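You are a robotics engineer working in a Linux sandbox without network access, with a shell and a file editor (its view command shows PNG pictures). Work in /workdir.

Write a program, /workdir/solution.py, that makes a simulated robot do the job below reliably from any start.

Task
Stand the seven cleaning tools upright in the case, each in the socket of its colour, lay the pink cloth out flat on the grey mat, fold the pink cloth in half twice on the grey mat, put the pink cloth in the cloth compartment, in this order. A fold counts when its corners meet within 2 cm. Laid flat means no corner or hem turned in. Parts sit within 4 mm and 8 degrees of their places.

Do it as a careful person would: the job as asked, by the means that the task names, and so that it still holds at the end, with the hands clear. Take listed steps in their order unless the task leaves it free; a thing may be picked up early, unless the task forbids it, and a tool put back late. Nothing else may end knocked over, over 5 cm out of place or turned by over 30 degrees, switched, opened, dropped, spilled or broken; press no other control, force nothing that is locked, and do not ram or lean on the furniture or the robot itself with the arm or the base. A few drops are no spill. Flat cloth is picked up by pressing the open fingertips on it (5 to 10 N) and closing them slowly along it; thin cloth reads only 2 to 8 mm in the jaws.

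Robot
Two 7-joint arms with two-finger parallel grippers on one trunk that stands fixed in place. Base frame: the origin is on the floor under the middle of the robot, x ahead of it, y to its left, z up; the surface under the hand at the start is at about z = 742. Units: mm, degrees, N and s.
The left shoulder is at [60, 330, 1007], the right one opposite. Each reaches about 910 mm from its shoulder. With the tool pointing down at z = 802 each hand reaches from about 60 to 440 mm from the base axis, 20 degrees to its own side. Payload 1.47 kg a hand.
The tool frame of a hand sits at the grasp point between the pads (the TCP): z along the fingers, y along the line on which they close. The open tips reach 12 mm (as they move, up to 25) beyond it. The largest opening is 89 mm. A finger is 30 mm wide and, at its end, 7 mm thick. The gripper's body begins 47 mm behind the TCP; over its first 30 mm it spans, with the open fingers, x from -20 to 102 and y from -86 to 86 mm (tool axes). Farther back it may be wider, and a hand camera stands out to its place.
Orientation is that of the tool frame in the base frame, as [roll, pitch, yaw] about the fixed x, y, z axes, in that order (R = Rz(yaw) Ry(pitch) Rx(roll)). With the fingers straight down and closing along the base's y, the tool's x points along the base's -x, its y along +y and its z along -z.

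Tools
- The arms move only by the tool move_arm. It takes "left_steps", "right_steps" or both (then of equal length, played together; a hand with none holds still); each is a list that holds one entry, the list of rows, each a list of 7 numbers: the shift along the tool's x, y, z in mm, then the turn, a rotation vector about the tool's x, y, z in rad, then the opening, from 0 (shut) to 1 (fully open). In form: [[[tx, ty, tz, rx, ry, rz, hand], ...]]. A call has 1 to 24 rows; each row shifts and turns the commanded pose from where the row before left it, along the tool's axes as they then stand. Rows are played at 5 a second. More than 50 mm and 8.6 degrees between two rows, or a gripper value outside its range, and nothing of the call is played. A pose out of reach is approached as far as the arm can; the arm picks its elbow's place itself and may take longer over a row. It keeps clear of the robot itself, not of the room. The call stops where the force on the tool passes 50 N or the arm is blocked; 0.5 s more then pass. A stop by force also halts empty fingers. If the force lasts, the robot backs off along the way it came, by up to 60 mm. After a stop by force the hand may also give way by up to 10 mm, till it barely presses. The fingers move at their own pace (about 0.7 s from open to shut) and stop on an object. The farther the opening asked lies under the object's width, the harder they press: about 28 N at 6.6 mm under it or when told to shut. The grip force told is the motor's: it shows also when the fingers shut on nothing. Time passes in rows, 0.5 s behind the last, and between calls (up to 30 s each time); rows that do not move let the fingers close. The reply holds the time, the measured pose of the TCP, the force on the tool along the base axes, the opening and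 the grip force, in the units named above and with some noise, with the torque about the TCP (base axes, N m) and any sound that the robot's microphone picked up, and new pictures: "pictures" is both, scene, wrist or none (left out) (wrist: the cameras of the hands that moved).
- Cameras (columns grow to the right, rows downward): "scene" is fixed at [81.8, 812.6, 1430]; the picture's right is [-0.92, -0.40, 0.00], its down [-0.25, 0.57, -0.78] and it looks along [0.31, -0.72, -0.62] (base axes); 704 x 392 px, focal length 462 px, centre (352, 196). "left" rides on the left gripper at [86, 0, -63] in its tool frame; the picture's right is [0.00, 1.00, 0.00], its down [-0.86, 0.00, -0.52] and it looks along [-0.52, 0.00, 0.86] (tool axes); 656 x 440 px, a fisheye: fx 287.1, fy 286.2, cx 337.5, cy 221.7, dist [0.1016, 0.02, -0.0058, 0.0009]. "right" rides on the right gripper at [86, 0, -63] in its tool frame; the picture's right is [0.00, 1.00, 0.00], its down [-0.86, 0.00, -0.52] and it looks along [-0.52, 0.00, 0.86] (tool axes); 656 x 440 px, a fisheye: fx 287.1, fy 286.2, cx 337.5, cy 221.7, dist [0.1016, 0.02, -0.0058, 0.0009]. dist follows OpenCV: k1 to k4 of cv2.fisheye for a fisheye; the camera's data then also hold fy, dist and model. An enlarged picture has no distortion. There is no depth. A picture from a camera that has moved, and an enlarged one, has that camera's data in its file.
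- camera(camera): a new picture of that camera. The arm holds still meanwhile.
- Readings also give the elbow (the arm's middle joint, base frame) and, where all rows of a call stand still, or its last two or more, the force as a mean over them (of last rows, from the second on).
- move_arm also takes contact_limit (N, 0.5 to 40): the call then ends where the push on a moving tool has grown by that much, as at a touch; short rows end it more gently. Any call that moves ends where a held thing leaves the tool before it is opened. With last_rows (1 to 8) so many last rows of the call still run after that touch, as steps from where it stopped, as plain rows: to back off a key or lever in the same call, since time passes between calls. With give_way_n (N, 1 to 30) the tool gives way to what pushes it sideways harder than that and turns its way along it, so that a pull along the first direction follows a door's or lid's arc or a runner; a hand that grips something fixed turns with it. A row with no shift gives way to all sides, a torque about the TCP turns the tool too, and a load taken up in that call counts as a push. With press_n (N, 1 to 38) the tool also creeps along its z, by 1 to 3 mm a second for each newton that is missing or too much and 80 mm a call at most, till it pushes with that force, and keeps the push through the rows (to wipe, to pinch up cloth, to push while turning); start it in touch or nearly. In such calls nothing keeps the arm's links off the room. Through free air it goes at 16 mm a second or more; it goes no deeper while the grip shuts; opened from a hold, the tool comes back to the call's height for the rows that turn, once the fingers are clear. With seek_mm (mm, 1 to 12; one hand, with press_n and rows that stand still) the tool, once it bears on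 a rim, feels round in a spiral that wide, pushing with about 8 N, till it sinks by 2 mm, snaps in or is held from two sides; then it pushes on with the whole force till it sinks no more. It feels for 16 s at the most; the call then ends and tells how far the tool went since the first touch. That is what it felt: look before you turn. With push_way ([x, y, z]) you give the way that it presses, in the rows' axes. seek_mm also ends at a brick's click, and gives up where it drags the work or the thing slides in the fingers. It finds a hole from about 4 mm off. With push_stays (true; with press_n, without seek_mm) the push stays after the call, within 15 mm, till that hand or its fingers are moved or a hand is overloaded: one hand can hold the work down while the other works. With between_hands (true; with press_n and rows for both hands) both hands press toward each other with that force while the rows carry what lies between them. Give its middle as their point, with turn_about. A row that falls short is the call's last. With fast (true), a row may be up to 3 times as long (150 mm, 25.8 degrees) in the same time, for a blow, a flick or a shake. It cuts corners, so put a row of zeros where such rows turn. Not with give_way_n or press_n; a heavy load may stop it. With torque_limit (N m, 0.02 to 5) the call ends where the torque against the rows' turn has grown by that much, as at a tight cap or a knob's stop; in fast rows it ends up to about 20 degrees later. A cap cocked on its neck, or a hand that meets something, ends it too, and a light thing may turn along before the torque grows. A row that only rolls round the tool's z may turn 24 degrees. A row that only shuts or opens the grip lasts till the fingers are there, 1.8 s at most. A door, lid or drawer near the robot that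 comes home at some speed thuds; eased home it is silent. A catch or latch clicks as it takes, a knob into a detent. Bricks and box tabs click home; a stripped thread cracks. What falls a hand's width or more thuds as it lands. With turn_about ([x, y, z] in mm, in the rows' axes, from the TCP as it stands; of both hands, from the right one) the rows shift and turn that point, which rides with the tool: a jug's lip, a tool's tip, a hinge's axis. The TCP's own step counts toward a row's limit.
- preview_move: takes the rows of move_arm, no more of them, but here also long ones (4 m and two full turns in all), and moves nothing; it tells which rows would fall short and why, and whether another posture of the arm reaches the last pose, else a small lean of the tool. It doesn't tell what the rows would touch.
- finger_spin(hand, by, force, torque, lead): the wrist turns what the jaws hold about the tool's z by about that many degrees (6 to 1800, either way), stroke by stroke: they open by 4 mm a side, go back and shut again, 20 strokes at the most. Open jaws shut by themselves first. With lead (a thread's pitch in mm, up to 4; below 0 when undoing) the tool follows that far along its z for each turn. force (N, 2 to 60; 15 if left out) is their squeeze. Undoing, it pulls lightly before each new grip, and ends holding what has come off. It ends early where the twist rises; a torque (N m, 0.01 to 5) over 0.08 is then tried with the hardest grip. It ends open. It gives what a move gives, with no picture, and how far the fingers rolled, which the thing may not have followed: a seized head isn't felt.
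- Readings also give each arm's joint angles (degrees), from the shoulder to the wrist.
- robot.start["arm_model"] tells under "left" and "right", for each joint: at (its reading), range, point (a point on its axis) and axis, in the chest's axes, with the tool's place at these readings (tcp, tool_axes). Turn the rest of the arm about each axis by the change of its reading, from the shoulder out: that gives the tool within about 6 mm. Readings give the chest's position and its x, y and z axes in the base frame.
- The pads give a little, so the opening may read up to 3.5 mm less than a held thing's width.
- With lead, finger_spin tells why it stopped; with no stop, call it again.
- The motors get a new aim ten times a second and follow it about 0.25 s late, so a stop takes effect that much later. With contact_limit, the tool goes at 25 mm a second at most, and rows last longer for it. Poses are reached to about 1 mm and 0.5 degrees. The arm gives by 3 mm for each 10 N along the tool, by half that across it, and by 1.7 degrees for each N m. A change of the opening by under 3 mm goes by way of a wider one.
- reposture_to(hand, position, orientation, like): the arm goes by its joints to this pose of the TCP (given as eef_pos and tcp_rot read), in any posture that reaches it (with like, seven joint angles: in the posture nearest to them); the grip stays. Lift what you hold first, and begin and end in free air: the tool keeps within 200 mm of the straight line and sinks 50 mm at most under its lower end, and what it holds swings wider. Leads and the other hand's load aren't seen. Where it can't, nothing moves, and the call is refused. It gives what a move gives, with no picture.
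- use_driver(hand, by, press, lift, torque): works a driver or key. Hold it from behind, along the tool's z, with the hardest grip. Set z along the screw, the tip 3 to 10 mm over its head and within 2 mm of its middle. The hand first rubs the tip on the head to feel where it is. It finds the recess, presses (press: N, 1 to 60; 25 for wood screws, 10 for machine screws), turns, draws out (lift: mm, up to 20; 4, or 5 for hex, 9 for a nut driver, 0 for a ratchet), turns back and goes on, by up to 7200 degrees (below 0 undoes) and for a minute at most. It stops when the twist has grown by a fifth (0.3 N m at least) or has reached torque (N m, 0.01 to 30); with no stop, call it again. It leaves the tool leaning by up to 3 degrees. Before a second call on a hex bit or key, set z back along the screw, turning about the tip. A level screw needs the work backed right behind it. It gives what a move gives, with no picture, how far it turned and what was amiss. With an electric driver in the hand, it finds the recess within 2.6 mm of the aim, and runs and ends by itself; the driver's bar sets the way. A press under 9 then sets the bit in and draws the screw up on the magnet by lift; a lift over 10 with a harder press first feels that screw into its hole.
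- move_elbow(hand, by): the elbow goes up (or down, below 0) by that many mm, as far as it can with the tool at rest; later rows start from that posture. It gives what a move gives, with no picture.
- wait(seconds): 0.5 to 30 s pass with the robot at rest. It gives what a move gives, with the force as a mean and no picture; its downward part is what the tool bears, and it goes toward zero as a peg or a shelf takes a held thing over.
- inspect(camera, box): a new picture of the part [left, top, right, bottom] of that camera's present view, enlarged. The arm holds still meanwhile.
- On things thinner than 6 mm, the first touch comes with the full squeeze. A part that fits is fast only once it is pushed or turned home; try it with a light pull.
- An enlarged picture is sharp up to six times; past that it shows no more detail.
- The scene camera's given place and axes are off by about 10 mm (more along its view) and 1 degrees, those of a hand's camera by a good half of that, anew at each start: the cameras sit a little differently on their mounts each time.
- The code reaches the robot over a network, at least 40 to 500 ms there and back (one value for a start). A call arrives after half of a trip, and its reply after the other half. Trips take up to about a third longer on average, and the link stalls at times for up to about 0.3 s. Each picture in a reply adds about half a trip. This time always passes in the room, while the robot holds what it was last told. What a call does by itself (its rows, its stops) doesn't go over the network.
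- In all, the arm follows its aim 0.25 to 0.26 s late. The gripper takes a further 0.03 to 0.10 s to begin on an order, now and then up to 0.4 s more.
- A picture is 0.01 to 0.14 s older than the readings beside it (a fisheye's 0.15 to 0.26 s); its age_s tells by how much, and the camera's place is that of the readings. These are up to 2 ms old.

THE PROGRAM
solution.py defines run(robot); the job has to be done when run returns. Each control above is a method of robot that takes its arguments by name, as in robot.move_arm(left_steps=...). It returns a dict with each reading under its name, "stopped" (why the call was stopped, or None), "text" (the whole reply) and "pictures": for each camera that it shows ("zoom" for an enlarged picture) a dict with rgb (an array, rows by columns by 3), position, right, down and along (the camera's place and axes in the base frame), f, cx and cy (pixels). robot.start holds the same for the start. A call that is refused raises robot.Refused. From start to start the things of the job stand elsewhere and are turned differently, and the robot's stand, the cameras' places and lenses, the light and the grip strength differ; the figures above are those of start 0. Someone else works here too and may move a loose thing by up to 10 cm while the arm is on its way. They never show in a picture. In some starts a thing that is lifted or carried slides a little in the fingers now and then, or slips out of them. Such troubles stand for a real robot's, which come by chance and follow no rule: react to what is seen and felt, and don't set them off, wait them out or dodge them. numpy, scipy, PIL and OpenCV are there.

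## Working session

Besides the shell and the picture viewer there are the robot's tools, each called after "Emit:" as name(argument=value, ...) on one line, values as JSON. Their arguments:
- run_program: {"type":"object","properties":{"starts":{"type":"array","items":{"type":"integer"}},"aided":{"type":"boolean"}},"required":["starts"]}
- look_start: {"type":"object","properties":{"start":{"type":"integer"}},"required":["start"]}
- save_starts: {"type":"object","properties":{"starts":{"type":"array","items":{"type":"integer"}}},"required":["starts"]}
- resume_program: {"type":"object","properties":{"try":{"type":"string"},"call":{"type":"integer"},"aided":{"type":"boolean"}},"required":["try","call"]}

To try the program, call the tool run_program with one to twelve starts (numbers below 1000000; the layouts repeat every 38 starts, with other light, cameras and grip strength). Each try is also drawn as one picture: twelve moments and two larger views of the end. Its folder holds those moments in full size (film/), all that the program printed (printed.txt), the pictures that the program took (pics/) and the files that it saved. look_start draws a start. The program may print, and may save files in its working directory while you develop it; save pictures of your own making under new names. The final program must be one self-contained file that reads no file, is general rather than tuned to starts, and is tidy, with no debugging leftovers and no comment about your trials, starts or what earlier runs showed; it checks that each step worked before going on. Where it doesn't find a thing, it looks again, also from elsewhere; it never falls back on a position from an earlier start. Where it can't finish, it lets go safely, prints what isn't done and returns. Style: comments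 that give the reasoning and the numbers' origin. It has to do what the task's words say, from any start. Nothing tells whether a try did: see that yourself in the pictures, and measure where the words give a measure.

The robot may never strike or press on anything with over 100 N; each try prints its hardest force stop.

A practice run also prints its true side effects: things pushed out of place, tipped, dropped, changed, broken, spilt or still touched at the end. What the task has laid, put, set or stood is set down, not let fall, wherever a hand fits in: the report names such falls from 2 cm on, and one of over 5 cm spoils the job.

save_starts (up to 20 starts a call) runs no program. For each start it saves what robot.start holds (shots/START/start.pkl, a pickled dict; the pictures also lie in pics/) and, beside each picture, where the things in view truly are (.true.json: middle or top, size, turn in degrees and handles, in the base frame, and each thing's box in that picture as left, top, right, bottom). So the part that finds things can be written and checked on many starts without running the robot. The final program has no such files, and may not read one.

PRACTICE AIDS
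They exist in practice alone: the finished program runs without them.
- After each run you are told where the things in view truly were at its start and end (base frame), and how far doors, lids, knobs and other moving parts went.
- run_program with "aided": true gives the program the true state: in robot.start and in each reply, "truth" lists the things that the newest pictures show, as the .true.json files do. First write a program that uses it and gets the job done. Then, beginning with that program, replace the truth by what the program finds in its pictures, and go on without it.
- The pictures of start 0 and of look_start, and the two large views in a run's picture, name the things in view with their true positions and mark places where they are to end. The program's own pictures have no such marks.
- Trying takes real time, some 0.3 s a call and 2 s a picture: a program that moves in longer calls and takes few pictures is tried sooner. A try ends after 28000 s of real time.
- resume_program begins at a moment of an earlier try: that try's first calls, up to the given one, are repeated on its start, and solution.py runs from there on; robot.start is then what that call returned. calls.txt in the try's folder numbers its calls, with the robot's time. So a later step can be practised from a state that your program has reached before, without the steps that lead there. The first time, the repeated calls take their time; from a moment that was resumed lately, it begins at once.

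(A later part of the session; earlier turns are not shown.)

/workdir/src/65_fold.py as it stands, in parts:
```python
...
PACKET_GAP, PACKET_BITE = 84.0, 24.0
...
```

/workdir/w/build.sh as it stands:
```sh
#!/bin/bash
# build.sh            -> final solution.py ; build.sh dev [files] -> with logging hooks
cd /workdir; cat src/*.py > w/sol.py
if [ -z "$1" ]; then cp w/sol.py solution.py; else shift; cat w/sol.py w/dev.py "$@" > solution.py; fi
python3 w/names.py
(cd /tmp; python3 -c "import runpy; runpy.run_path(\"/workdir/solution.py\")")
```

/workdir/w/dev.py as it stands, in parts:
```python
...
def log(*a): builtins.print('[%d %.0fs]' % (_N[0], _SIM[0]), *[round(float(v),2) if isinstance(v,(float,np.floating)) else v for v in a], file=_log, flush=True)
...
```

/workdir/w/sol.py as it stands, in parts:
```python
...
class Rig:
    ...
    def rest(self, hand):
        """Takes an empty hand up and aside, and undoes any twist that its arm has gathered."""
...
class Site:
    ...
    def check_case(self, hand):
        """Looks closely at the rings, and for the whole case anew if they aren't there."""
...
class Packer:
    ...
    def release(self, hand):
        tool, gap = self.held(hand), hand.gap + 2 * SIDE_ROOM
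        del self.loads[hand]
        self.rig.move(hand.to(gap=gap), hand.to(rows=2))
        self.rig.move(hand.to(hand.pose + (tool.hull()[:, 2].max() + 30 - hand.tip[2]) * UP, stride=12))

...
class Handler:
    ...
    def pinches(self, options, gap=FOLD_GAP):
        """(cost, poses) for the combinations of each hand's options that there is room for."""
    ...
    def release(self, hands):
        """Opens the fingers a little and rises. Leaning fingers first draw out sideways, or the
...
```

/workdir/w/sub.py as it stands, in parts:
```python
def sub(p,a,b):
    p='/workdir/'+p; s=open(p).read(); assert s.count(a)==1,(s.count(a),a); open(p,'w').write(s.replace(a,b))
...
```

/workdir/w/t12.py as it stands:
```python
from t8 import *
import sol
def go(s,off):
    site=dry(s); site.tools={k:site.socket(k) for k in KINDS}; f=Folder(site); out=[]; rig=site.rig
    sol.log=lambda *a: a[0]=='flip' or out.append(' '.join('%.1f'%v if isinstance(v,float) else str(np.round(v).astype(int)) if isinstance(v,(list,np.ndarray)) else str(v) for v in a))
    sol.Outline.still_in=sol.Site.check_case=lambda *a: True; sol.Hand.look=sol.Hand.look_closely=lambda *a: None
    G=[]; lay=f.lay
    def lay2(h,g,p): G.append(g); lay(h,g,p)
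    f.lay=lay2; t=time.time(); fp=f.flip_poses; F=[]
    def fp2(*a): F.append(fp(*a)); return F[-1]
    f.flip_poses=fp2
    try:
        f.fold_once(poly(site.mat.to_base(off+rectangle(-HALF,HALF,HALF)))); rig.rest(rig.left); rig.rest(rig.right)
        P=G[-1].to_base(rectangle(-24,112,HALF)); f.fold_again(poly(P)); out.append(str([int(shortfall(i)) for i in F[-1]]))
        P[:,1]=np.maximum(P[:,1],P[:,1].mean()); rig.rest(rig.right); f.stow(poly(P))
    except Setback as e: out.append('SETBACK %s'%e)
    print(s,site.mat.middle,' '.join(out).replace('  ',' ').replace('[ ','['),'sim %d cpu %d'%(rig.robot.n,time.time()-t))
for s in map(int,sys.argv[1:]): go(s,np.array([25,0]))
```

```bash
cd /workdir; cat src/65_fold.py
```

```text
# ------------------------------------------------------------------------------------------
# Folding the cloth and putting it away
# ------------------------------------------------------------------------------------------
FOLD_PATH = ((205, 140, 0), (185, 112, 0), (130, 72, 15), (65, 38, 35), (0, 16, 50))
PACKET_PATH = ((145, 285, -42), (145, 168, -42), (130, 125, -37), (82, 68, -27), (28, 25, -12), (0, 7, -2))
# Turning one end over onto the other, as (share of the way, height, lean toward that other end).
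FLIP_PATH = ((0, 0, 65), (0.07, 40, 35), (0.25, 70, 5), (0.5, 82, -20), (0.75, 70, -40), (0.93, 40, -55), (1, 18, -55))
OVERHANG, BITE = 22.0, 19.0     # of the end beyond the table, and of the fingers on it
OFF_HEMS = 52.0
FOLDED_SIDES = {1: ((112, 250), (150, 290)), 2: ((112, 125), (144, 149))}
PACKET_GAP, PACKET_BITE = 84.0, 24.0


class Folder(Spreader):
    """Lifted at the middles of two opposite sides, the cloth hangs in two halves and is laid down
    folded once. Fingers that pinch from above take only the top layer, so for the second fold
    one end is laid over the table's edge, where a finger gets under both."""

    def __init__(self, site):
        super().__init__(site)
        self.trails = []        # for each fold made so far, the bearing from it to the free edges

    @property
    def brink(self):
        """The y of the table's right edge."""
        return self.site.mat.middle[1] + TABLE_FROM_MAT[0, 1]

    def is_folded(self, outline, times):
        """Corners that are 20 mm apart would make a side 10 mm longer or leave as much missing."""
        least, most = FOLDED_SIDES[times]
        if len(self.trails) == times: log('folded?', times, outline.sides, outline.missing)
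        sides = np.sort(outline.sides).reshape(2, 2).T
        return len(self.trails) >= times and np.all((least < sides) & (sides < most)) and outline.missing.max() < 14

    def flip_poses(self, start, end):
        """The right hand's ideal poses for turning the cloth over, with its tips going from start to end."""
        turn = bearing(end - start)
        return [{self.rig.right: Pose.putting(TIP, at_height(start + share * (end - start), MAT_Z + height), turn - 90, lean * toward(turn))}
                for share, height, lean in FLIP_PATH]

    def fold_once(self, outline):
        """It is laid down wholly on the mat, and then once more with its end over the brink."""
        mat, plans = self.site.mat, []
        k = outline.side_before(90)
        holds = list(self.pair_holds((outline.mid_side(k), outline.mid_side(k + 2)), ANY_TILT))
        for (cost, hold), x in itertools.product(sorted(holds, key=lambda option: option[0])[:6], mat.middle[0] + np.arange(-100, 101, 20)):
            turn = 180 * round(hold.frame.turn / 180)
            goal = Frame(np.array([x, self.brink - OVERHANG + HALF]) - 48 * toward(turn), turn)
            start = np.array([x, self.brink]) + (HALF / 2 - OFF_HEMS) * toward(turn)
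            with suppress(Setback):
                ideals = hold.ideal(goal, *FOLD_PATH[-1]), *self.flip_poses(start, start + (0, CLOTH_SIZE - 2 * BITE))[::3]
                plans.append((cost + sum(map(shortfall, ideals)) / 15 + abs(x - mat.middle[0]) / 200, hold, goal))
        try:
            hold, goal = self.choose(plans, FOLD_PATH, "fold the cloth")
        except NoRoom:      # there is more of it nearer to the robot and further from the case
            return self.pull(outline, 90 * np.argmax(mat.to_local(outline.middle)))
        log('fold', goal.middle - mat.middle, goal.turn, hold.leaning, [int(length(p.lean)) for p in hold.poses.values()], shortfall(hold.ideal(goal, *FOLD_PATH[-1])))
        self.pinch(self.hover(hold, outline, FOLD_GAP))
        for place, over in ((Frame(goal.middle + (0, OVERHANG + 28), goal.turn), 0), (goal, 80)):
            self.hoist(hold, place, *FOLD_PATH[0][:2], over=over)
            self.lay(hold, place, FOLD_PATH)
            self.rig.settle()
            hold = hold.moved(place)
        self.release(hold.poses)
        self.trails, self.known_corners = [goal.turn], goal.to_base([(HALF - 25, -HALF), (HALF - 25, HALF)])

    def scoop(self, pose):
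        """Takes the lower finger down outside the overhanging end, in under it and up to this
        pose. Then the upper finger closes on it."""
        hand, inward = self.rig.right, at_height(unit(pose.lean), 0)

        def station(back, height, gap):
            lower = np.array([0, -np.sign(pose.axes[2, 1]) * gap / 2, finger_reach(gap)])
            return Pose.putting(lower, pose.to_base(TIP) - back * inward + height * UP, pose.yaw, pose.lean)

        self.site.travel(hand, station(BITE + 15, 60, 62), 62)
        self.rig.move(*(hand.to(station(*place, 62), stride=12) for place in ((BITE + 15, -30), (0, -30), (0, 0))),
                      hand.to(station(0, 0, 0), 0, rows=6), hand.to(rows=2))
        self.check_hold([hand])

    def fold_again(self, outline):
        rig, k = self.rig, outline.side_before(90)
        ends = np.roll(outline.quad, -k, axis=0).reshape(2, 2, 2)
        corners = np.array([max(end, key=lambda point: point @ toward(self.trails[0])) for end in ends])
        end = corners[1] + OFF_HEMS * unit(ends[1].mean(axis=0) - corners[1])
        along = unit(ends[1].mean(axis=0) - ends[0].mean(axis=0))
        span = (end[1] - self.brink + OVERHANG - BITE) / along[1]
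        log('flip', end, along, span)
        ideals = self.flip_poses(end - span * along, end - (CLOTH_SIZE + 6 - span) * along)
        self.scoop(ideals[0][rig.right])
        rig.move(*(together(within_reach(ideal), stride=12) for ideal in ideals[1:]))
        self.check_hold([rig.right])
        self.release([rig.right])
        self.trails[1:], self.known_corners = [bearing(along)], corners[1:]

    def pat(self, hold, frame, ground=MAT_Z):
        """Where the cloth was held its upper layers stay arched, till they are pressed down."""
        poses = hold.at(frame, 32 - PACKET_BITE, ground - MAT_Z)
        self.rig.move(together(poses, 50, gap=0, rows=4))
        self.press(poses, DRAW)
        self.rig.move(together(poses, 40, stride=10), together(poses, HOVER, gap=PACKET_GAP, rows=4))

    def stow(self, outline):
        """The fingers stand on the mat either side of the packet's loose corner, so they gather
        up all four layers just where these have to stay together. Hanging from there, it is laid
        down along a diagonal of the compartment."""
        hand = self.rig.left
        self.rig.rest(self.rig.right)
        self.site.check_case(hand)
        case = self.site.case
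        corner = max(outline.quad, key=lambda point: point @ toward(self.trails).sum(axis=0))
        turn = bearing(outline.quad.mean(axis=0) - corner)
        frame = Frame(corner + PACKET_BITE * toward(turn), turn)
        options = [(-tilt / 6, Pose.putting(TIP, at_height(frame.middle, MAT_Z + corner_drop(tilt)), yaw, tilt * toward(turn)))
                   for tilt in (-3, -12, -22, -32) for yaw in (turn, turn + 180)]
        plans = []
        for (cost, poses), diagonal in itertools.product(self.pinches({hand: options}, PACKET_GAP), (45, -45, 135, -135)):
            hold, trail = Hold(frame, poses), case.turn + diagonal
            goal = Frame(case.to_base(COMPARTMENT_AT) - (96 - PACKET_BITE) * toward(trail), trail)
            with suppress(Setback):
                strain = sum(shortfall(hold.ideal(goal, *station)) for station in PACKET_PATH)
                plans.append((cost + abs(diagonal) / 180 + strain / 40, hold, goal))
        hold, goal = self.choose(plans, PACKET_PATH, "put the cloth away")
        log('stow', hold.frame.turn, goal.turn, goal.turn - case.turn, hold.leaning, [length(p.lean) for p in hold.poses.values()], [shortfall(hold.ideal(goal, *station)) for station in PACKET_PATH])
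        self.hover(hold, outline, PACKET_GAP)
        self.pat(hold, frame)
        self.pinch(hold.at(frame, height=finger_reach(PACKET_GAP) - TIP[2]), slide=at_height(PACKET_BITE * toward(turn), 0))
        self.rig.move(*(together(hold.at(frame, 0.6 * back, *rest), stride=25) for back, *rest in PACKET_PATH[-3::-1]))
        self.lay(hold, goal, PACKET_PATH)
        self.release([hand])
        self.pat(hold, goal, CASE_FLOOR)

    def tuck_in(self):
        """Tells whether the packet is in its compartment, after pushing in what rests on the wall."""
        rig, case, hand = self.rig, self.site.case, self.rig.left
        compartment = Frame(case.to_base(COMPARTMENT_AT), case.turn)
        for _ in range(4):
            rig.rest(rig.right)
            rig.move(hand.to(hand.view_pose(at_height(compartment.middle, CASE_FLOOR), 330, above=18), OPEN))
            rig.settle()
            outline = Outline.seen(hand.look_closely(level_grid(compartment.middle, 130, CASE_TOP, 130)), compartment.middle, 160, CASE_TOP)
            if outline is None:
                return False
            local = compartment.to_local(outline.points)
            index, axis = peak(np.abs(local))
            excess = abs(local[index, axis]) - COMPARTMENT_SIZE / 2
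            log('stowed?', outline.sides, outline.missing, excess)
            if not 2 < excess < 40:
                break
            frame = Frame(outline.points[index], case.turn + 90 * axis + 180 * (local[index, axis] > 0))
            path = (-20, 40), (-20, 0), (excess + 12, 0)
            with suppress(NoRoom):
                hold = self.fingertips(frame, CASE_TOP + 2.5, path)
                for pusher, pose in hold.at(frame, *path[0]).items():
                    rig.rest(rig.other(pusher))
                    self.site.travel(pusher, pose, 0)
                self.stroke(hold, path)
        return excess < 10

    def step(self):
        """Looks at the cloth and does what comes next. Tells whether the job was finished already.
        A fold that has come out badly is spread out again."""
        try:
            outline = self.look()
            if self.is_folded(outline, 2):
                self.stow(outline)
            elif self.is_folded(outline, 1):
                self.fold_again(outline)
            elif not self.is_flat(outline):
                self.trails = []
                self.spread(outline)
            elif not self.smooth_corners(outline):
                self.fold_once(outline)
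        except Astray:
            if len(self.trails) == 2 and self.tuck_in():
                return True
            self.trails = []
            self.fetch()
        return False
```

```bash
cd /workdir/w; sed -i 's/for s in map(int,sys.argv\[1:\]): go(s,np.array(\[25,0\]))/import os\nfor s in map(int,sys.argv[1:]): go(s,np.array(eval(os.environ.get("OFF","[25,0]"))))/' t12.py; (OFF="[-20,0]" timeout 200 python3 t12.py 16 2>&1 | tail -2 &  timeout 200 python3 t12.py 18 19 21 2>&1 | tail -3 & timeout 200 python3 t12.py 23 24 25 32 2>&1 | tail -4; wait); cd ..; w/build.sh dev w/hooks.py w/exp4.py; cat w/exp4.py
```

```text
16 [ 660. -255.] fold [-88 -76] 0 1 [12 20] 39.0 [0, 0, 0, 0, 0, 0, 0] SETBACK there is no room to put the cloth away sim 86 cpu 0
18 [ 410. -155.] fold [8 -76] 180 1 [12 12] 0.0 [0, 0, 0, 0, 0, 0, 0] stow -45.3 116.0 45.0 1 [3] [0 0 0 0 0 0] sim 140 cpu 1
19 [510. -55.] fold [-32 -76] 180 1 [12 12] 0.0 [0, 0, 0, 0, 0, 0, 0] stow -45.3 254.0 135.0 1 [3] [0 0 0 0 0 0] sim 136 cpu 0
21 [ 560. -155.] fold [-52 -76] 180 1 [12 12] 15.0 [0, 0, 0, 0, 0, 0, 0] stow -45.3 76.0 45.0 1 [3] [12 6 0 0 0 0] sim 139 cpu 0
23 [ 510. -155.] fold [-52 -76] 180 1 [12 12] 6.0 [0, 0, 0, 0, 0, 0, 0] stow -45.3 -135.0 -45.0 1 [3] [0 0 0 0 0 0] sim 138 cpu 1
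24 [ 610. -155.] fold [-52 -76] 180 1 [12 12] 30.0 [0, 0, 0, 0, 0, 0, 0] stow -45.3 117.0 135.0 1 [3] [0 0 0 0 3 12] sim 139 cpu 0
25 [ 610. -105.] fold [-52 -76] 180 1 [12 12] 27.0 [0, 0, 0, 0, 0, 0, 0] stow -45.3 -127.0 45.0 1 [3] [0 0 0 0 0 0] sim 137 cpu 0
32 [560. -55.] fold [-52 -76] 180 1 [12 12] 6.0 [0, 0, 0, 0, 0, 0, 0] stow -45.3 139.0 45.0 1 [3] [0 0 0 0 0 0] sim 138 cpu 0
LIMIT=900
```

```bash
cd /workdir; cat src/55_handling.py
```

```text
# ------------------------------------------------------------------------------------------
# Pinching cloth up, carrying it and laying it down
# ------------------------------------------------------------------------------------------
PINCH_GAP = 45.0    # from a narrower start, the pleat is too low to be held
FOLD_GAP = 58.0     # a taller pleat comes more evenly from both sides
HOVER = 55.0
PRESS, DRAW, TOUCH = 8.0, 5.0, 3.0      # N, to pinch the cloth, to slide it and to feel the ground
THINNEST = 0.7      # the fingers read under 0.3 mm on nothing and over 1 mm on cloth


def together(poses, rise=0.0, **options):
    """One leg of a move for several hands; a hand whose pose is None stays where it is."""
    return {hand: hand.to(pose and pose + rise * UP, **options)[hand] for hand, pose in poses.items()}


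def within_reach(poses):
    """These poses, each leaning as much more or less as its arm needs."""
    return {hand: hand.raised(pose, 0) for hand, pose in poses.items()}


def shortfall(poses):
    """By how many degrees in all the hands would miss the leans of these poses."""
    return sum(length(pose.lean - poses[hand].lean) for hand, pose in within_reach(poses).items())


def arm_clearance(poses, gap):
    """The room between the two hands and arms (55 mm in radius, elbows up) at these poses."""
    shapes = []
    for hand, pose in poses.items():
        back = pose.to_local(hand.shoulder)
        wrist = pose.to_base(at_height(WRIST_ASIDE * unit(back[:2]), -WRIST_BACK))
        span, out = length(wrist - hand.shoulder), unit(wrist - hand.shoulder)
        along = (UPPER_ARM ** 2 - FOREARM ** 2 + span ** 2) / (2 * span)
        elbow = hand.shoulder + along * out + np.sqrt(max(UPPER_ARM ** 2 - along ** 2, 0)) * unit(UP - out[2] * out)
        links = np.r_[np.linspace(pose.to_base(-WRIST_BACK * UP), wrist, 4), np.linspace(wrist, elbow, 14)]
        shapes.append([(pose.to_base(hand_points(hand, gap)[::3]), 0), (links, 55)])
    return min(cKDTree(a).query(b)[0].min() - radius_a - radius_b
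               for (a, radius_a), (b, radius_b) in itertools.product(*shapes))


def pleat_poses(edge, tilts):
    """(cost, pose) for the ways to pinch a pleat into an edge, closing along it. Tilted inward,
    the fingers stand on their outer corners, just within the edge; otherwise on the inner ones."""
    for (rank, tilt), side in itertools.product(enumerate(tilts), (1, -1)):
        corner, inside = (-15, 6) if tilt > 0 else (15, 26 + tilt / 3)
        yield rank, Pose.putting(np.array([side * corner, 0, finger_reach(PINCH_GAP)]),
                                 at_height(edge.to_base((inside, 0)), MAT_Z),
                                 edge.turn + 90 - 90 * side, tilt * toward(edge.turn))


@dataclass(frozen=True)
class Hold:
    """The hands' poses on the cloth, with a frame between them whose x points to where the
    cloth is to trail from them, and the share of a path's lean that there is room for."""
    frame: Frame
    poses: dict
    leaning: float = 1.0

    def moved(self, frame):
        """The same hold in another frame, which it gets to by the shorter turn."""
        frame = Frame(frame.middle, wrap(frame.turn, self.frame.turn))
        return Hold(frame, {hand: pose.moved_with(self.frame, frame) for hand, pose in self.poses.items()}, self.leaning)

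    def ideal(self, frame, back=0.0, height=0.0, lean=0.0):
        """The poses when the hold is back short of another frame and that much higher, with
        the fingers leaning toward the trailing cloth."""
        poses, turning = {}, swing(self.leaning * lean * toward(frame.turn)).as_matrix()
        for hand, pose in self.moved(frame).poses.items():
            tip, axes = pose.to_base(TIP) + at_height(back * toward(frame.turn), height), turning @ pose.axes
            poses[hand] = Pose.with_axes(tip - axes @ TIP, axes, pose.yaw)
            # One hand alone can turn the other way round instead.
            if len(self.poses) > 1 and abs(pose.yaw - hand.heading(tip)) > WRIST_TURN:
                raise Setback(f"the {hand.name} wrist can't turn that far")
        return poses

    def at(self, *station, **more):
        return within_reach(self.ideal(*station, **more))

    @property
    def present(self):
        """Where the frame of a one-handed hold has been taken to by now."""
        (hand, pose), = self.poses.items()
        start, now = (Frame(each.to_base(TIP)[:2], each.yaw) for each in (pose, hand.pose))
        return Frame(now.to_base(start.to_local(self.frame.middle)), self.frame.turn + now.turn - start.turn)

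    @property
    def width(self):
        return length(np.subtract(*(pose.to_base(TIP)[:2] for pose in self.poses.values())))

    def widened(self, by):
        """The same hold with each hand that much further from the middle."""
        middle = np.mean([pose.to_base(TIP) for pose in self.poses.values()], axis=0)
        return replace(self, poses={hand: pose + by * unit(at_height(pose.to_base(TIP) - middle, 0))
                                    for hand, pose in self.poses.items()})


class Handler:
    """The motions that all work on the cloth is made of."""

    def __init__(self, site):
        self.site, self.rig = site, site.rig

    # -------------------------------------------------------------------------- planning
    def crowding(self, poses, gap=0.0):
        """0 where the hands have ample room at these poses, and infinite where they have none."""
        for hand, pose in poses.items():
            if (not hand.reaches(pose) or abs(wrap(pose.yaw - hand.heading(pose.tcp))) > WRIST_TURN - 14
                    or self.site.clearance((pose + 6 * UP).to_base(hand_points(hand, gap))) < 5):
                return np.inf
        room = arm_clearance(poses, gap) if len(poses) > 1 else np.inf
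        return max(40 - room, 0) / 10 if room > 15 else np.inf

    def pinches(self, options, gap=FOLD_GAP):
        """(cost, poses) for the combinations of each hand's options that there is room for."""
        usable = [[(cost, hand, Pose(pose.tcp, wrap(pose.yaw, hand.heading(pose.tcp)), pose.lean)) for cost, pose in choices
                   if self.holding(hand) or hand.reaches(pose + 50 * UP) and self.crowding({hand: pose}, gap) == 0][:6]
                  for hand, choices in options.items()]
        for combination in itertools.product(*usable):
            poses = {hand: pose for _, hand, pose in combination}
            cost = sum(cost + (wrap(pose.yaw - hand.heading(pose.tcp)) / 170) ** 4 for cost, hand, pose in combination)
            cost += self.crowding(poses, gap)
            if len(poses) > 1 and arm_clearance({hand: pose + (0 if self.holding(hand) else HOVER) * UP
                                                 for hand, pose in poses.items()}, gap) < 5:
                continue
            if cost < np.inf:
                yield cost, poses

    def place(self, turn, shape, stations, shift=(0, 0)):
        """The cost and the best frame with that turn for laying down a shape: on the mat, still
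        well within it after a shift, and with each hand's stations in its easy reach. All of
        these are given in that frame."""
        mat, turned = self.site.mat, Frame(np.zeros(2), turn)
        middles = level_grid(mat.middle, 190, 0, 5).reshape(-1, 1, 3)[..., :2]
        laid, shifted = (mat.to_local(middles + turned.to_base(points)) for points in (shape, np.add(shape, shift)))
        cost = ((np.maximum(np.abs(laid) + 15 - MAT_SIZE / 2, 0) / 4) ** 2
                + (np.maximum(np.abs(shifted) + 35 - MAT_SIZE / 2, 0) / 25) ** 2).sum(axis=(1, 2))
        cost += length(shifted.mean(axis=1)) / 300
        for hand, points in stations.items():
            distance = length(middles + turned.to_base(points) - hand.shoulder[:2])
            cost += ((np.maximum(distance - 660, 0) / 50) ** 2 + (np.maximum(310 - distance, 0) / 25) ** 2).sum(axis=1)
        return cost.min(), Frame(middles[np.argmin(cost), 0], turn)

    def choose(self, plans, path, purpose):
        """Hold and goal of the best (cost, hold, goal), counting the room along the path too."""
        least, best = np.inf, None
        plans = [(cost + 4 * (1 - leaning), replace(hold, leaning=leaning), goal)
                 for cost, hold, goal in plans for leaning in (1, 0.6, 0.2)]
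        for cost, hold, goal in sorted(plans, key=lambda plan: plan[0]):
            if cost >= least:
                break
            with suppress(Setback):
                cost += max(self.crowding(hold.at(goal, *station)) for station in (path[0], *path[-2:]))
                if cost < least:
                    least, best = cost, (hold, goal)
        if best is None:
            raise NoRoom(f"there is no room to {purpose}")
        return best

    # -------------------------------------------------------------------------- moving
    def holding(self, hand):
        return hand.asked_gap < 1 and hand.gap > THINNEST

    def check_hold(self, hands):
        if not all(self.holding(hand) for hand in hands):
            raise Slipped("the cloth is not between the fingers")

    def hover(self, hold, outline, gap=PINCH_GAP):
        """Brings the open hands over their places and makes sure that the cloth is still there."""
        hands = [hand for hand in self.rig.hands if hand in hold.poses and not self.holding(hand)]
        for hand in self.rig.hands:
            if hand not in hold.poses and not self.holding(hand):
                self.rig.rest(hand)
        # The hand that is over the mat goes first, and each comes in from its own side.
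        for hand in sorted(hands, key=lambda hand: length(hand.tip[:2] - outline.middle)):
            self.site.travel(hand, hold.widened(15).at(hold.frame, height=HOVER + 15)[hand], gap)
        self.rig.settle()
        if len(hands) == len(hold.poses) and not outline.still_in(hands[-1].look()):
            raise Setback("the cloth is no longer where it was")
        return {hand: hold.poses[hand] for hand in hands}

    def press(self, poses, force):
        self.rig.move(together(poses, 30, stride=20), together(poses, 15, stride=15))
        self.rig.move(together(poses, 5, stride=10))
        self.rig.move(together(dict.fromkeys(poses), rows=8), press_n=force)

    def pinch(self, poses, slide=None):
        """Presses, closes the fingers slowly and lifts a little. With slide, the fingers come
        down that far short of their places and get there along the ground."""
        rig = self.rig
        if slide is None:
            self.press(poses, PRESS)
        else:
            self.press({hand: pose + -slide for hand, pose in poses.items()}, TOUCH)
            rig.move(together({hand: hand.pose + slide for hand in poses}, stride=5), press_n=TOUCH)
            rig.move(together(dict.fromkeys(poses), rows=4), press_n=PRESS)
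        for _ in range(6):
            # Cloth that buckles away between the closing fingers is reported as lost.
            with suppress(Slipped):
                rig.move(together(dict.fromkeys(poses), gap=0, rows=10), together(dict.fromkeys(poses), rows=2), press_n=PRESS)
                break
            for hand in poses:
                hand.asked_gap = hand.gap
        closed = {hand: hand.pose for hand in poses}
        rig.move(together(closed, 10, stride=5), together(closed, 30, stride=15))
        self.check_hold(poses)

    def hoist(self, hold, goal, back, height, over):
        """Lifts the cloth till it hangs, moving over it by that much so as not to drag it, and
        takes it to where laying it down begins."""
        start, end = hold.frame.to_base((over, 0)), goal.to_base((back, 0))
        frames = [Frame(start + share * (end - start), hold.frame.turn + share * (goal.turn - hold.frame.turn))
                  for share in np.linspace(0, 1, 6 if len(hold.poses) > 1 else 2)]
        self.rig.move(together(hold.at(hold.frame, over / 2, height / 2), stride=25),
                      *(together(hold.at(frame, 0, height), stride=25) for frame in frames))
        self.check_hold(hold.poses)

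    def stretch(self, hold, goal, back, height):
        """Moves the hands apart till the cloth between them is taut, and eases it a little."""
        if not self.rig.move(together(hold.widened(45).at(goal, back, height), stride=4), contact_limit=2):
            raise Slipped("the cloth did not come taut")
        taut = Hold(goal, {hand: hand.pose for hand in hold.poses})
        hold = hold.widened((taut.width - hold.width - 4) / 2)
        self.rig.move(together(hold.at(goal, back, height)))
        return hold

    def lay(self, hold, goal, path):
        """Lets the cloth come to rest, then draws it down along the path."""
        rig = self.rig
        rig.move(together(hold.at(goal, *path[0]), stride=25), together(dict.fromkeys(hold.poses), rows=3))
        rig.move(*(together(hold.at(goal, *station), stride=np.clip(before[1] / 8, 10, 25))
                   for before, station in zip(path, path[1:])))
        self.check_hold(hold.poses)

    def release(self, hands):
        """Opens the fingers a little and rises. Leaning fingers first draw out sideways, or the
        lower one would lift the cloth again."""
        poses, drawn = {hand: hand.pose + 6 * UP for hand in hands}, {}
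        for hand, pose in poses.items():
            across = unit(at_height(pose.axes[:, 1], 0))
            drawn[hand] = hand.raised(pose + -75 * (pose.axes[:, 2] @ across) * across, 4)
        self.rig.move(together(poses, gap=20, rows=3), together(drawn, stride=10))
        self.rig.move(together({hand: hand.raised(pose, 80) for hand, pose in drawn.items()}, stride=25))

    def draw(self, hands, frame, ahead, apart):
        """Draws the cloth that trails from the frame along under the pressing fingers, which
        also move apart, and takes the hands off it."""
        def present():
            return Hold(frame, {hand: hand.pose for hand in hands})

        self.rig.move(together(present().widened(apart).at(frame, -ahead), stride=6), press_n=DRAW)
        self.rig.move(together(present().at(frame, height=20), stride=10), together(present().at(frame, height=95)))
```

```bash
cd /workdir; cat src/60_cloth.py src/70_run.py
```

```text
# ------------------------------------------------------------------------------------------
# Spreading the cloth
# ------------------------------------------------------------------------------------------
# Standing on their corners, the fingers take the cloth along; standing flat, they often slide.
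INWARD_TILT = (12, 20, 28)
ANY_TILT = (*INWARD_TILT, 0, -12, 38, -22, -32)
# Ways of laying hanging cloth down, as (distance from the end, height, lean). The hands go
# further than the cloth is long, so that its end is dragged a little and can't tuck under.
STRIP_PATH = ((420, 370, 0), (310, 325, 0), (170, 225, 0), (0, 150, 0))
TRIANGLE_PATH = ((300, 230, 0), (215, 180, 0), (100, 110, 0), (25, 45, 15), (0, 15, 25))
SHEET_PATH = ((290, 235, 0), (215, 190, 0), (100, 115, 0), (25, 50, -10), (-8, 28, -20), (0, 10, -15))

# Strokes over a corner that is turned in, as (distance inward, height) from 32 mm within its crease.
# The outward one turns back a tip that lies on top; the inward one rolls the crease off one beneath.
OUTWARD = ((0, 14), (0, 5), (0, 1.5), (-42, 1.5))
INWARD = ((0, 14), (-38, 14), (-38, 10), (-28, 7), (-19, 0))


def rectangle(near, far, half):
    return np.array([(near, -half), (far, -half), (far, half), (near, half)], float)


# Where the cloth ends up, from the line between the hands.
TRIANGLE = np.array([(0, -150), (0, 150), (200, 0)])
SHEET = rectangle(-20, CLOTH_SIZE - 60, HALF)
SHEET_TURNS = np.arange(-10, 11, 5)     # more would not fit on the mat


class Spreader(Handler):
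    """Gets the cloth from any heap to lying flat on the mat.

    One hand takes it beside a free corner and draws it out into a strip, whose far end is the
    opposite corner. Laid down by these two, it forms a triangle with a third corner at the apex.
    Held beside two neighbouring corners, it hangs open and is laid out."""

    def __init__(self, site):
        super().__init__(site)
        self.known_corners = []     # where the last step has left corners of the cloth
        self.pulls = []             # the ends of the laid sheet that are yet to be pulled
        self.strokes = []           # and the strokes that its corners may yet get
        self.relaid = False         # whether the last step was to lay it out by two corners

    def overview(self, hand):
        """A view from over the mat, and the cloth's rough outline in it."""
        rig, mat = self.rig, self.site.mat
        if not self.holding(rig.other(hand)):
            rig.rest(rig.other(hand))
        with suppress(FellShort):
            rig.move(hand.to(hand.view_pose(at_height(mat.middle, MAT_Z), 420, above=18), OPEN))
        rig.settle()
        return Outline.seen(hand.look(), mat.middle, 450)

    def look(self, hand=None, heights=False):
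        """The outline of the cloth on the mat; its heights take three more views."""
        rig, hand = self.rig, hand or self.rig.right
        outline = self.overview(hand)
        if outline is None or np.any(np.abs(self.site.mat.to_local(outline.middle)) > MAT_SIZE / 2):
            raise Astray("the cloth is not on the mat")
        view = hand.look_closely(outline.grown(12))
        outline = Outline.seen(view, outline.middle, 240) or outline
        if heights:
            others = []
            for slant, aside in ((28, 0), (-12, 26), (-12, -26)):
                rig.move(hand.to(hand.view_pose(at_height(outline.middle, MAT_Z), 380, slant, above=18, aside=aside)))
                rig.settle()
                others.append(hand.look_closely(outline.grown(20)))
            outline.measure_heights(view, others)
        return outline

    def likelihood(self, corner):
        return corner.promise + any(length(corner.at - known) < 45 for known in self.known_corners) / 2

    def pair_holds(self, edges, tilts, sides=(1, -1)):
        """(cost, hold) for the ways in which the two hands can pinch pleats into two edges.
        The cloth is to trail to the left (side 1) or the right (-1) of the line between them."""
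        middle, line = (edges[0].middle + edges[1].middle) / 2, bearing(edges[1].middle - edges[0].middle)
        ahead = np.mean([hand.heading(middle) for hand in self.rig.hands])
        hands = self.rig.hands[::-1] if wrap(line - ahead) > 0 else self.rig.hands
        for cost, poses in self.pinches({hand: pleat_poses(edge, tilts) for hand, edge in zip(hands, edges)}):
            for side in sides:
                yield cost, Hold(Frame(middle, line + 90 * side), poses)

    def plans(self, holds, turns, shape, path, sequel=lambda goal: 0, shift=(0, 0)):
        """(cost, hold, goal) for laying each hold down with each turn that leaves the arms
        uncrossed. sequel gives what the next step will cost from there."""
        places = {}
        for (cost, hold), turn in itertools.product(holds, turns):
            tips = {hand: hold.frame.to_local(pose.to_base(TIP)) for hand, pose in hold.poses.items()}
            if tips[self.rig.left][1] * np.cos(np.radians(turn)) <= 0:
                continue
            if turn not in places:
                stations = {hand: [tip, tip + (0.85 * path[0][0], 0)] for hand, tip in tips.items()}
                strain, goal = self.place(turn, shape, stations, shift)
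                places[turn] = strain + sequel(goal), goal.middle
            strain, middle = places[turn]
            yield cost + strain, hold, Frame(middle, wrap(turn, hold.frame.turn))

    def first_hold(self, outline):
        """The best one-handed hold beside a free corner, and whether that corner lies back along
        the outline (way 1) or ahead (-1). Failing that, a hold away from any corner."""
        edges, options = [], []
        for corner, way in itertools.product(outline.corners[:5], (1, -1)):
            edge, doubt = outline.edge(corner.along + way * OFF_CORNER)
            short = max(OFF_CORNER - corner.runs[int(way < 0)], 0)
            edges.append((doubt - 2 * self.likelihood(corner) + short / 30, edge, way))
        for along in np.arange(0, len(outline.points) * OUTLINE_PITCH, 30):
            edges.append((*outline.edge(along)[::-1], 1))
        for doubt, edge, way in sorted(edges, key=lambda entry: entry[0]):
            if len(options) < 12 and outline.off_corners(edge):
                options += [(doubt + cost / 20 + way * hand.side / 10 + hand.side / 10, Hold(edge, poses), way)
                            for hand in self.rig.hands for cost, poses in self.pinches({hand: pleat_poses(edge, ANY_TILT)})]
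        if not options:
            raise Astray("no edge of the cloth can be reached")
        return min(options, key=lambda option: option[0])[1:]

    def draw_out(self, hold, twist, extent):
        """Lifts the cloth by one hand and drags its lower end, which is expected to trail that
        far behind, into the other one's reach."""
        (hand,), hold, plans = hold.poses, hold.moved(hold.present), []
        shape = [(80, 0), *rectangle(extent - 80, extent + 20, 90), (extent + 90, 0)]
        stations = {hand: [(0, 0), (360, 0)], self.rig.other(hand): [(extent - 80, -50), (extent - 80, 50)]}
        for turn in range(50, 151, 10):
            cost, goal = self.place(-hand.side * turn, shape, stations)
            plans += [(cost + abs(turn - 100) / 100 + abs(off) / 30,
                       Hold(Frame(hold.frame.middle, hold.frame.turn + twist + off), hold.poses), goal)
                      for off in range(-60, 61, 20)]
        hold, goal = self.choose(plans, STRIP_PATH, "draw the cloth out")
        self.hoist(hold, goal, *STRIP_PATH[0][:2], over=80)
        self.lay(hold, goal, STRIP_PATH)
        return goal

    def far_edges(self, hand, strip):
        """Looks at the free end of a strip for places beside the corner there, which may be
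        curled or half hidden. This hold only has to stretch the strip, so any near it will do."""
        end = strip.to_base((220, 0))
        with suppress(FellShort):
            self.rig.move(hand.to(hand.view_pose(at_height(end, MAT_Z), 300, 10), OPEN))
        self.rig.settle()
        outline = Outline.seen(hand.look_closely(at_height(strip.to_base(rectangle(60, 340, 130)), MAT_Z)), end, 200)
        if outline is None:
            raise Slipped("the cloth is not where it was laid")
        distances = length(outline.points - strip.middle) * (strip.to_local(outline.points)[:, 0] > 60)
        if distances.max() < 140:
            raise Setback("the cloth hangs bunched up")
        ends = [corner.along for corner in outline.corners
                if corner.promise > 0.2 and length(corner.at - strip.middle) > distances.max() - 15]
        edges = [outline.edge(along + way * OFF_CORNER) for along in (*ends, np.argmax(distances) * OUTLINE_PITCH) for way in (1, -1)]
        log('far', distances.max(), [(round(c.promise, 2), strip.to_local(c.at), c.runs) for c in outline.corners if c.along in ends], [round(e[1], 2) for e in edges])
        return outline, [edge for edge, _ in sorted(edges, key=lambda option: option[1]) if outline.off_corners(edge)]

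    def apex_edges(self, hand, way):
        """Looks for the free corner at the end of the hem that begins by the other hand, and for
        the place beside it on its other hem, which lies that way along the outline. Where the
        triangle's second layer is in the way there, the first hem has to do."""
        outline, edges = self.look(hand), []
        for corner, hem in itertools.product(outline.broad_corners, (way, -way)):
            offset = self.rig.other(hand).tip[:2] - corner.at
            edge, doubt = outline.edge(corner.along + hem * OFF_CORNER)
            if 150 < length(offset) < CLOTH_SIZE and corner.sides[int(way > 0)] @ unit(offset) > 0.75 and doubt < 0.7:
                log('apex', hem * way, corner.blunt, length(offset), corner.runs, doubt)
                edges.append((doubt - corner.runs[int(way < 0)] / 200 + 2 * (hem != way), edge))
        return outline, [edge for _, edge in sorted(edges, key=lambda option: option[0])]

    def join(self, anchor, outline, edges, side, width, turns, shape, path, **wishes):
        """The free hand joins the anchoring one on one of these edges, and they lay the cloth
        down, trailing to the left (side 1) or right (-1) of the line from the anchor to the
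        other hand. Returns hold and goal, or None if there is no way to."""
        first, = anchor.poses
        second = self.rig.other(first)
        for edge in edges:
            line = bearing(edge.middle - first.tip[:2])
            frame = Frame((edge.middle + first.tip[:2]) / 2, line + 90 * side)
            options = self.pinches({first: [(0, first.pose)], second: pleat_poses(edge, ANY_TILT)})
            for _, poses in sorted(options, key=lambda option: option[0]):
                # Each hand will turn its pleat to run toward the other.
                twists = {first: line - anchor.present.turn, second: line + 180 - edge.turn}
                slack = Hold(frame, {hand: Pose.putting(TIP, at_height(pose.to_base(TIP), MAT_Z), pose.yaw + wrap(twists[hand]),
                                                        INWARD_TILT[0] * toward(line + 180 * (hand is second)))
                                     for hand, pose in poses.items()})
                plans = self.plans([(0, slack.widened((width - slack.width) / 2))],
                                   turns + 90 * (side - first.side), shape, path, **wishes)
                try:
                    hold, goal = self.choose(plans, path, "lay the cloth down")
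                except NoRoom:
                    continue
                self.pinch(self.hover(Hold(frame, poses), outline))
                return self.lay_taut(hold, goal, path), goal
        return None

    def lay_taut(self, hold, goal, path):
        back, height = path[1][0], path[0][1]
        slack = hold.widened((length(self.rig.left.tip - self.rig.right.tip) - hold.width) / 2 - 6)
        self.hoist(slack, goal, back, height, over=HALF / 2)
        hold = self.stretch(hold, goal, back, height)
        self.lay(hold, goal, path)
        return hold

    def leave_sheet(self, hold, goal, side=1):
        """The sheet is least tidy where it was held, most so on the left (side 1) or the right of
        the way it trails. So it is first pulled away from there."""
        self.release(hold.poses)
        turn = 90 * round(goal.turn / 90)
        self.pulls, self.strokes = [turn - 90 * side * k for k in range(2, 8)], [OUTWARD, INWARD, OUTWARD]
        self.known_corners = []

    def open_up(self, outline):
        """From a heap by way of strip and triangle to the open sheet."""
        anchor, way = self.first_hold(outline)
        first, = anchor.poses
        second = self.rig.other(first)

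        def apex_cost(goal):
            """Will the second arm get past the first one to the apex?"""
            tips = {first: (0, 150 * way), second: (160, -20 * way)}
            poses = {hand: Pose.putting(TIP, at_height(goal.to_base(tip), MAT_Z + HOVER * (hand is second)),
                                        hand.heading(goal.middle)) for hand, tip in tips.items()}
            return (max(40 - arm_clearance(poses, 0), 0) / 10
                    + max(length((poses[second].tcp - second.shoulder)[:2]) - 660, 0) / 15)

        log('anchor', first.name, way, anchor.frame.middle)
        self.pinch(self.hover(anchor, outline))
        self.known_corners, extent = [], CLOTH_SIZE + 5
        for twist in (0, 60, -60):
            strip = self.draw_out(anchor, twist, extent)
            outline, edges = self.far_edges(second, strip)
            extent = min(extent - 30, strip.to_local(outline.points)[:, 0].max())
            if self.join(anchor, outline, edges, way, 300, way * np.arange(-40, 21, 10), TRIANGLE, TRIANGLE_PATH, sequel=apex_cost):
                self.known_corners = [second.tip[:2]]
                self.release([second])
                laid = self.join(anchor, *self.apex_edges(second, -way), -way, 245, SHEET_TURNS, SHEET, SHEET_PATH, shift=(100, 40 * way))
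                return self.leave_sheet(*laid, -way) if laid else self.release([first])
            self.rig.rest(second)
        raise Setback("the second hand found no place on the cloth")

    def lay_by_end(self, outline):
        """Lays the cloth out anew from two free corners with a whole hem between them, held
        beside them on their other hems. Tells whether there were such corners."""
        options = []
        for first, second in outline.hems():
            edges, doubts = zip(outline.edge(first.along - OFF_CORNER), outline.edge(second.along + OFF_CORNER))
            likelihood = self.likelihood(first) + self.likelihood(second)
            log('end', first.at, second.at, doubts, likelihood)
            # On a cloth that is nearly open, even a curled corner is surely one of its own.
            if max(doubts) < 1 + outline.share and likelihood > 1 - outline.share:
                plans = self.plans(self.pair_holds(edges, ANY_TILT, (1,)), np.r_[SHEET_TURNS, SHEET_TURNS + 180],
                                   SHEET, SHEET_PATH, shift=(100, 0))
                with suppress(NoRoom):
                    options.append((sum(doubts) - likelihood, *self.choose(plans, SHEET_PATH, "lay the cloth out")))
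        if options:
            _, hold, goal = min(options, key=lambda option: option[0])
            self.pinch(self.hover(hold, outline))
            self.leave_sheet(self.lay_taut(hold, goal, SHEET_PATH), goal)
        return bool(options)

    def on_mat(self, points, margin=0.0):
        return np.all(np.abs(self.site.mat.to_local(points)) < MAT_SIZE / 2 - margin)

    def pull(self, outline, turn):
        """Slides the sheet so that it trails with that bearing, by the leading corners or else
        by the middle between them. The mat holds the rest back, which takes out ridges and
        unrolls a hem that is tucked under."""
        k = outline.side_before(turn)
        frame = Frame(outline.mid_side(k).middle, turn)
        inward, along = frame.to_local(outline.points).T
        # A short side may have a corner tucked under, where pressing would leave a crease.
        lacking = CLOTH_SIZE - outline.sides[k]
        aside = max(outline.sides[k] / 2 - 25 - max(1.5 * lacking, 0), 80)

        def touches(hand, station):
            point = at_height(frame.to_base((inward[np.abs(along - station) < 15].min() + 24, station)), MAT_Z)
            for outward, yaw in itertools.product((0, 15, -15, 28, -28, 42), (turn, turn + 180)):
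                lean = 10 * toward(turn) + outward * toward(hand.heading(point))
                yield abs(outward) / 40, Pose.putting(TIP, point + corner_drop(length(lean)) * UP, yaw, lean)

        (left, right), gaps = self.rig.hands, {1: 70, 2: 0}
        room = MAT_SIZE / 2 @ np.abs(toward(turn)) - frame.to_local(self.site.mat.middle)[0] + inward.min() - 20
        longest = np.clip(room, 60 if outline.share < 0.95 else 10, 110)
        plans = [(cost - 3 * len(poses) - way / 20, Hold(frame, poses), Frame(frame.to_base((-way, 0)), turn))
                 for stations in ({left: aside, right: -aside}, {left: -aside, right: aside}, {left: 0}, {right: 0})
                 for cost, poses in self.pinches({hand: touches(hand, at) for hand, at in stations.items()}, gaps[len(stations)])
                 for way in np.arange(longest, 9, -15)]
        hold, goal = self.choose(plans, ((0, 0, 0),), "pull the cloth smooth")
        log('pull', turn, length(goal.middle - frame.middle), aside, [h.side * int(length(p.lean)) for h, p in hold.poses.items()])
        self.press(self.hover(hold, outline, gaps[len(hold.poses)]), DRAW)
        self.draw(hold.poses, frame, length(goal.middle - frame.middle), np.clip(lacking / 2 + 5, 3, 10))

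    def fingertips(self, frame, z, path):
        """The hold of one closed hand at a frame and height, its flat side along the frame's x."""
        options = [(abs(lean) / 10, Pose.putting(TIP, at_height(frame.middle, z), frame.turn + side, lean * toward(frame.turn)))
                   for lean in (0, -12, 12, -24, 24, -36, 36) for side in (90, -90)]
        plans = [(cost + length(frame.middle - hand.shoulder[:2]) / 300, Hold(frame, poses), frame)
                 for hand in self.rig.hands for cost, poses in self.pinches({hand: options}, 0)]
        return self.choose(plans, path, "stroke the cloth")[0]

    def stroke(self, hold, path):
        for station in path:
            self.rig.move(together(hold.at(hold.frame, *station), stride=5))
        self.rig.move(together(hold.at(hold.frame, path[-1][0], 90), stride=20))

    def smooth_corners(self, outline):
        """Gives each corner that is turned in the next kind of stroke. Tells whether it did."""
        ears = [corner for corner in outline.broad_corners if corner.blunt > 6 and self.strokes]
        path = self.strokes.pop(0) if ears else None
        for corner in ears:
            log('ear', corner.blunt, corner.at, len(self.strokes))
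            turn = bearing(corner.sides.sum(axis=0))
            with suppress(NoRoom):
                hold = self.fingertips(Frame(corner.at + 32 * toward(turn), turn), MAT_Z + 2, path)
                # The heights have to be finer than the arm knows them, so they count from a touch.
                self.press(self.hover(hold, outline, 0), TOUCH)
                self.stroke(Hold(hold.frame, {hand: hand.pose for hand in hold.poses}), path)
        return bool(ears)

    def is_flat(self, outline):
        """A hem turned in takes 20 mm off two sides, and more than a corner's tip leaves 15
        missing. While many pulls are still to come, even low ridges are not put up with."""
        log('flat?', outline.share, outline.sides, outline.missing)
        leeway = 1 - len(self.pulls) / 12
        return (outline.share > 0.95 and np.all(np.abs(outline.sides - CLOTH_SIZE) < 15 * leeway)
                and outline.missing.max() < 9 + 4 * leeway and self.on_mat(outline.points))

    def spread(self, outline):
        """Takes the cloth one step nearer to lying flat."""
        if self.pulls and outline.share > 0.6:
            return self.pull(outline, self.pulls.pop(0))
        self.pulls, outline = [], self.look(heights=True)
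        # If laying it out by two corners has left it doubled, they were not its own.
        self.relaid = (outline.share > 0.7 or not self.relaid) and self.lay_by_end(outline)
        if not self.relaid:
            self.open_up(outline)

    def fetch(self):
        """Brings the cloth from wherever it lies to the middle of the mat."""
        site, rig = self.site, self.rig
        rig.rest(rig.right)
        outline = site.search(rig.left, lambda view: Outline.seen(view, site.mat.to_base(TABLE_FROM_MAT.mean(axis=0)), 480), "cloth")
        middle = outline.points.mean(axis=0)
        places = (middle + np.array([0.0, 0.4, 0.8])[:, None, None] * (outline.points[::150] - middle)).reshape(-1, 2)
        for place, hand in itertools.product(places[site.on_table(places, 30)], rig.hands):
            heading, point = hand.heading(place), at_height(place, site.ground(place))
            options = [(0, Pose.putting(finger_reach(PINCH_GAP) * UP, point + corner_drop(tilt) * UP, heading, tilt * toward(heading)))
                       for tilt in (*INWARD_TILT, -12, 40)]
            for _, poses in self.pinches({hand: options}):
                hold = Hold(Frame(place, heading), poses)
                self.pinch(self.hover(hold, outline))
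                return self.let_go()
        raise Setback("the cloth is out of reach")

    def let_go(self):
        """Lays what the hands hold on the mat and takes them clear. It is lowered on a slope,
        since it would coil up into a tight heap if it came straight down."""
        rig, mat = self.rig, self.site.mat
        hands = [hand for hand in rig.hands if self.holding(hand)]
        for hand in rig.hands:
            if hand not in hands:
                rig.move(hand.to(gap=max(hand.asked_gap, 20)))
                rig.rest(hand)
        if hands:
            middle = np.mean([hand.tip for hand in hands], axis=0)
            way, height = (np.array([115, -115 * hands[0].side]), 360) if len(hands) == 1 else (np.array([100, 0]), 240)
            stations = at_height(middle, MAT_Z + height), at_height(mat.middle + way, MAT_Z + height), at_height(mat.middle - way, MAT_Z + 22)
            rig.move(*(together({hand: hand.tip_pose(hand.tip - middle + station, hand.pose.yaw) for hand in hands}, stride=20)
                       for station in stations))
            self.release(hands)
        for hand in hands:
            rig.rest(hand)


# ------------------------------------------------------------------------------------------
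# The job
# ------------------------------------------------------------------------------------------
def run(robot):
    troubles = Setback, robot.Refused

    def make_safe(let_go):
        for _ in range(3):
            try:
                return let_go()
            except troubles as trouble:
                print(f"While letting go: {trouble}")

    def persist(step, let_go, tries):
        """Repeats a step, each time from a new look, till it tells that its work is done."""
        for _ in range(tries):
            try:
                if step():
                    return True
            except troubles as trouble:
                print(f"Setback: {trouble}")
                make_safe(let_go)
        return False

    site = Site(Rig(robot))
    packer, folder = Packer(site), Folder(site)
    packed = persist(site.survey, packer.let_go, 3) and persist(packer.step, packer.let_go, 14)
    stowed = packed and persist(folder.step, folder.let_go, 36)
    # The cloth has been carried past the tools, so they get a last look.
    packed = persist(packer.step, packer.let_go, 4) if stowed else packed
    make_safe(packer.let_go)

    undone = [f"stand the {kind.name} in its socket" for kind in KINDS if not (packed or site.packed(kind))]
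    if not stowed:
        undone += ["lay the cloth out flat and fold it", "fold it a second time", "put it in its compartment"][len(folder.trails):]
    print("Not done: " + "; ".join(undone) if undone else "The kit is packed.")
```

```bash
cd /workdir/w; python3 - <<'E'
from sub import sub
sub('65_fold.py','''        hand = self.rig.left
        self.rig.rest(self.rig.right)
        self.site.check_case(hand)
''','''        self.rig.rest(self.rig.right)
        self.site.check_case(self.rig.left)
''')
sub('65_fold.py','''        plans = []
        for (cost, poses), diagonal in itertools.product(self.pinches({hand: options}, PACKET_GAP), (45, -45, 135, -135)):
''','''        pinches = [(cost - hand.side / 2, poses) for hand in self.rig.hands for cost, poses in self.pinches({hand: options}, PACKET_GAP)]
        plans = []
        for (cost, poses), diagonal in itertools.product(pinches, (45, -45, 135, -135)):
''')
sub('65_fold.py','''        self.release([hand])
        self.pat''','''        self.release(hold.poses)
        self.pat''')
sub('65_fold.py',"log('stow', hold","log('stow', [h.side for h in hold.poses], hold")
E
cat sub.py; cd ..; w/build.sh dev w/hooks.py w/exp4.py; cd w; (OFF="[-20,0]" timeout 200 python3 t12.py 16 2>&1 | tail -2 &  timeout 200 python3 t12.py 18 19 21 2>&1 | tail -3 & timeout 200 python3 t12.py 23 24 25 32 2>&1 | tail -4; wait)
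```

```text
def sub(p,a,b):
    p='/workdir/'+p; s=open(p).read(); assert s.count(a)==1,(s.count(a),a); open(p,'w').write(s.replace(a,b))
def between(p,a,b,new):
    p='/workdir/'+p; s=open(p).read(); i=s.index(a); j=s.index(b,i) if b else len(s); open(p,'w').write(s[:i]+new+s[j:])
16 [ 660. -255.] fold [-88 -76] 0 1 [12 20] 39.0 [0, 0, 0, 0, 0, 0, 0] SETBACK there is no room to put the cloth away sim 86 cpu 0
18 [ 410. -155.] fold [8 -76] 180 1 [12 12] 0.0 [0, 0, 0, 0, 0, 0, 0] stow -45.3 116.0 45.0 1 [3] [0 0 0 0 0 0] sim 140 cpu 0
19 [510. -55.] fold [-32 -76] 180 1 [12 12] 0.0 [0, 0, 0, 0, 0, 0, 0] stow -45.3 254.0 135.0 1 [3] [0 0 0 0 0 0] sim 136 cpu 0
21 [ 560. -155.] fold [-52 -76] 180 1 [12 12] 15.0 [0, 0, 0, 0, 0, 0, 0] stow -45.3 76.0 45.0 1 [3] [12 6 0 0 0 0] sim 139 cpu 0
23 [ 510. -155.] fold [-52 -76] 180 1 [12 12] 6.0 [0, 0, 0, 0, 0, 0, 0] stow -45.3 -135.0 -45.0 1 [3] [0 0 0 0 0 0] sim 138 cpu 1
24 [ 610. -155.] fold [-52 -76] 180 1 [12 12] 30.0 [0, 0, 0, 0, 0, 0, 0] stow -45.3 117.0 135.0 1 [3] [0 0 0 0 3 12] sim 139 cpu 0
25 [ 610. -105.] fold [-52 -76] 180 1 [12 12] 27.0 [0, 0, 0, 0, 0, 0, 0] stow -45.3 -127.0 45.0 1 [3] [0 0 0 0 0 0] sim 137 cpu 0
32 [560. -55.] fold [-52 -76] 180 1 [12 12] 6.0 [0, 0, 0, 0, 0, 0, 0] stow -45.3 139.0 45.0 1 [3] [0 0 0 0 0 0] sim 138 cpu 0Traceback (most recent call last):
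  File "<stdin>", line 2, in <module>
  File "/workdir/w/sub.py", line 2, in sub
    p='/workdir/'+p; s=open(p).read(); assert s.count(a)==1,(s.count(a),a); open(p,'w').write(s.replace(a,b))
                       ~~~~^^^
FileNotFoundError: [Errno 2] No such file or directory: '/workdir/65_fold.py'
```

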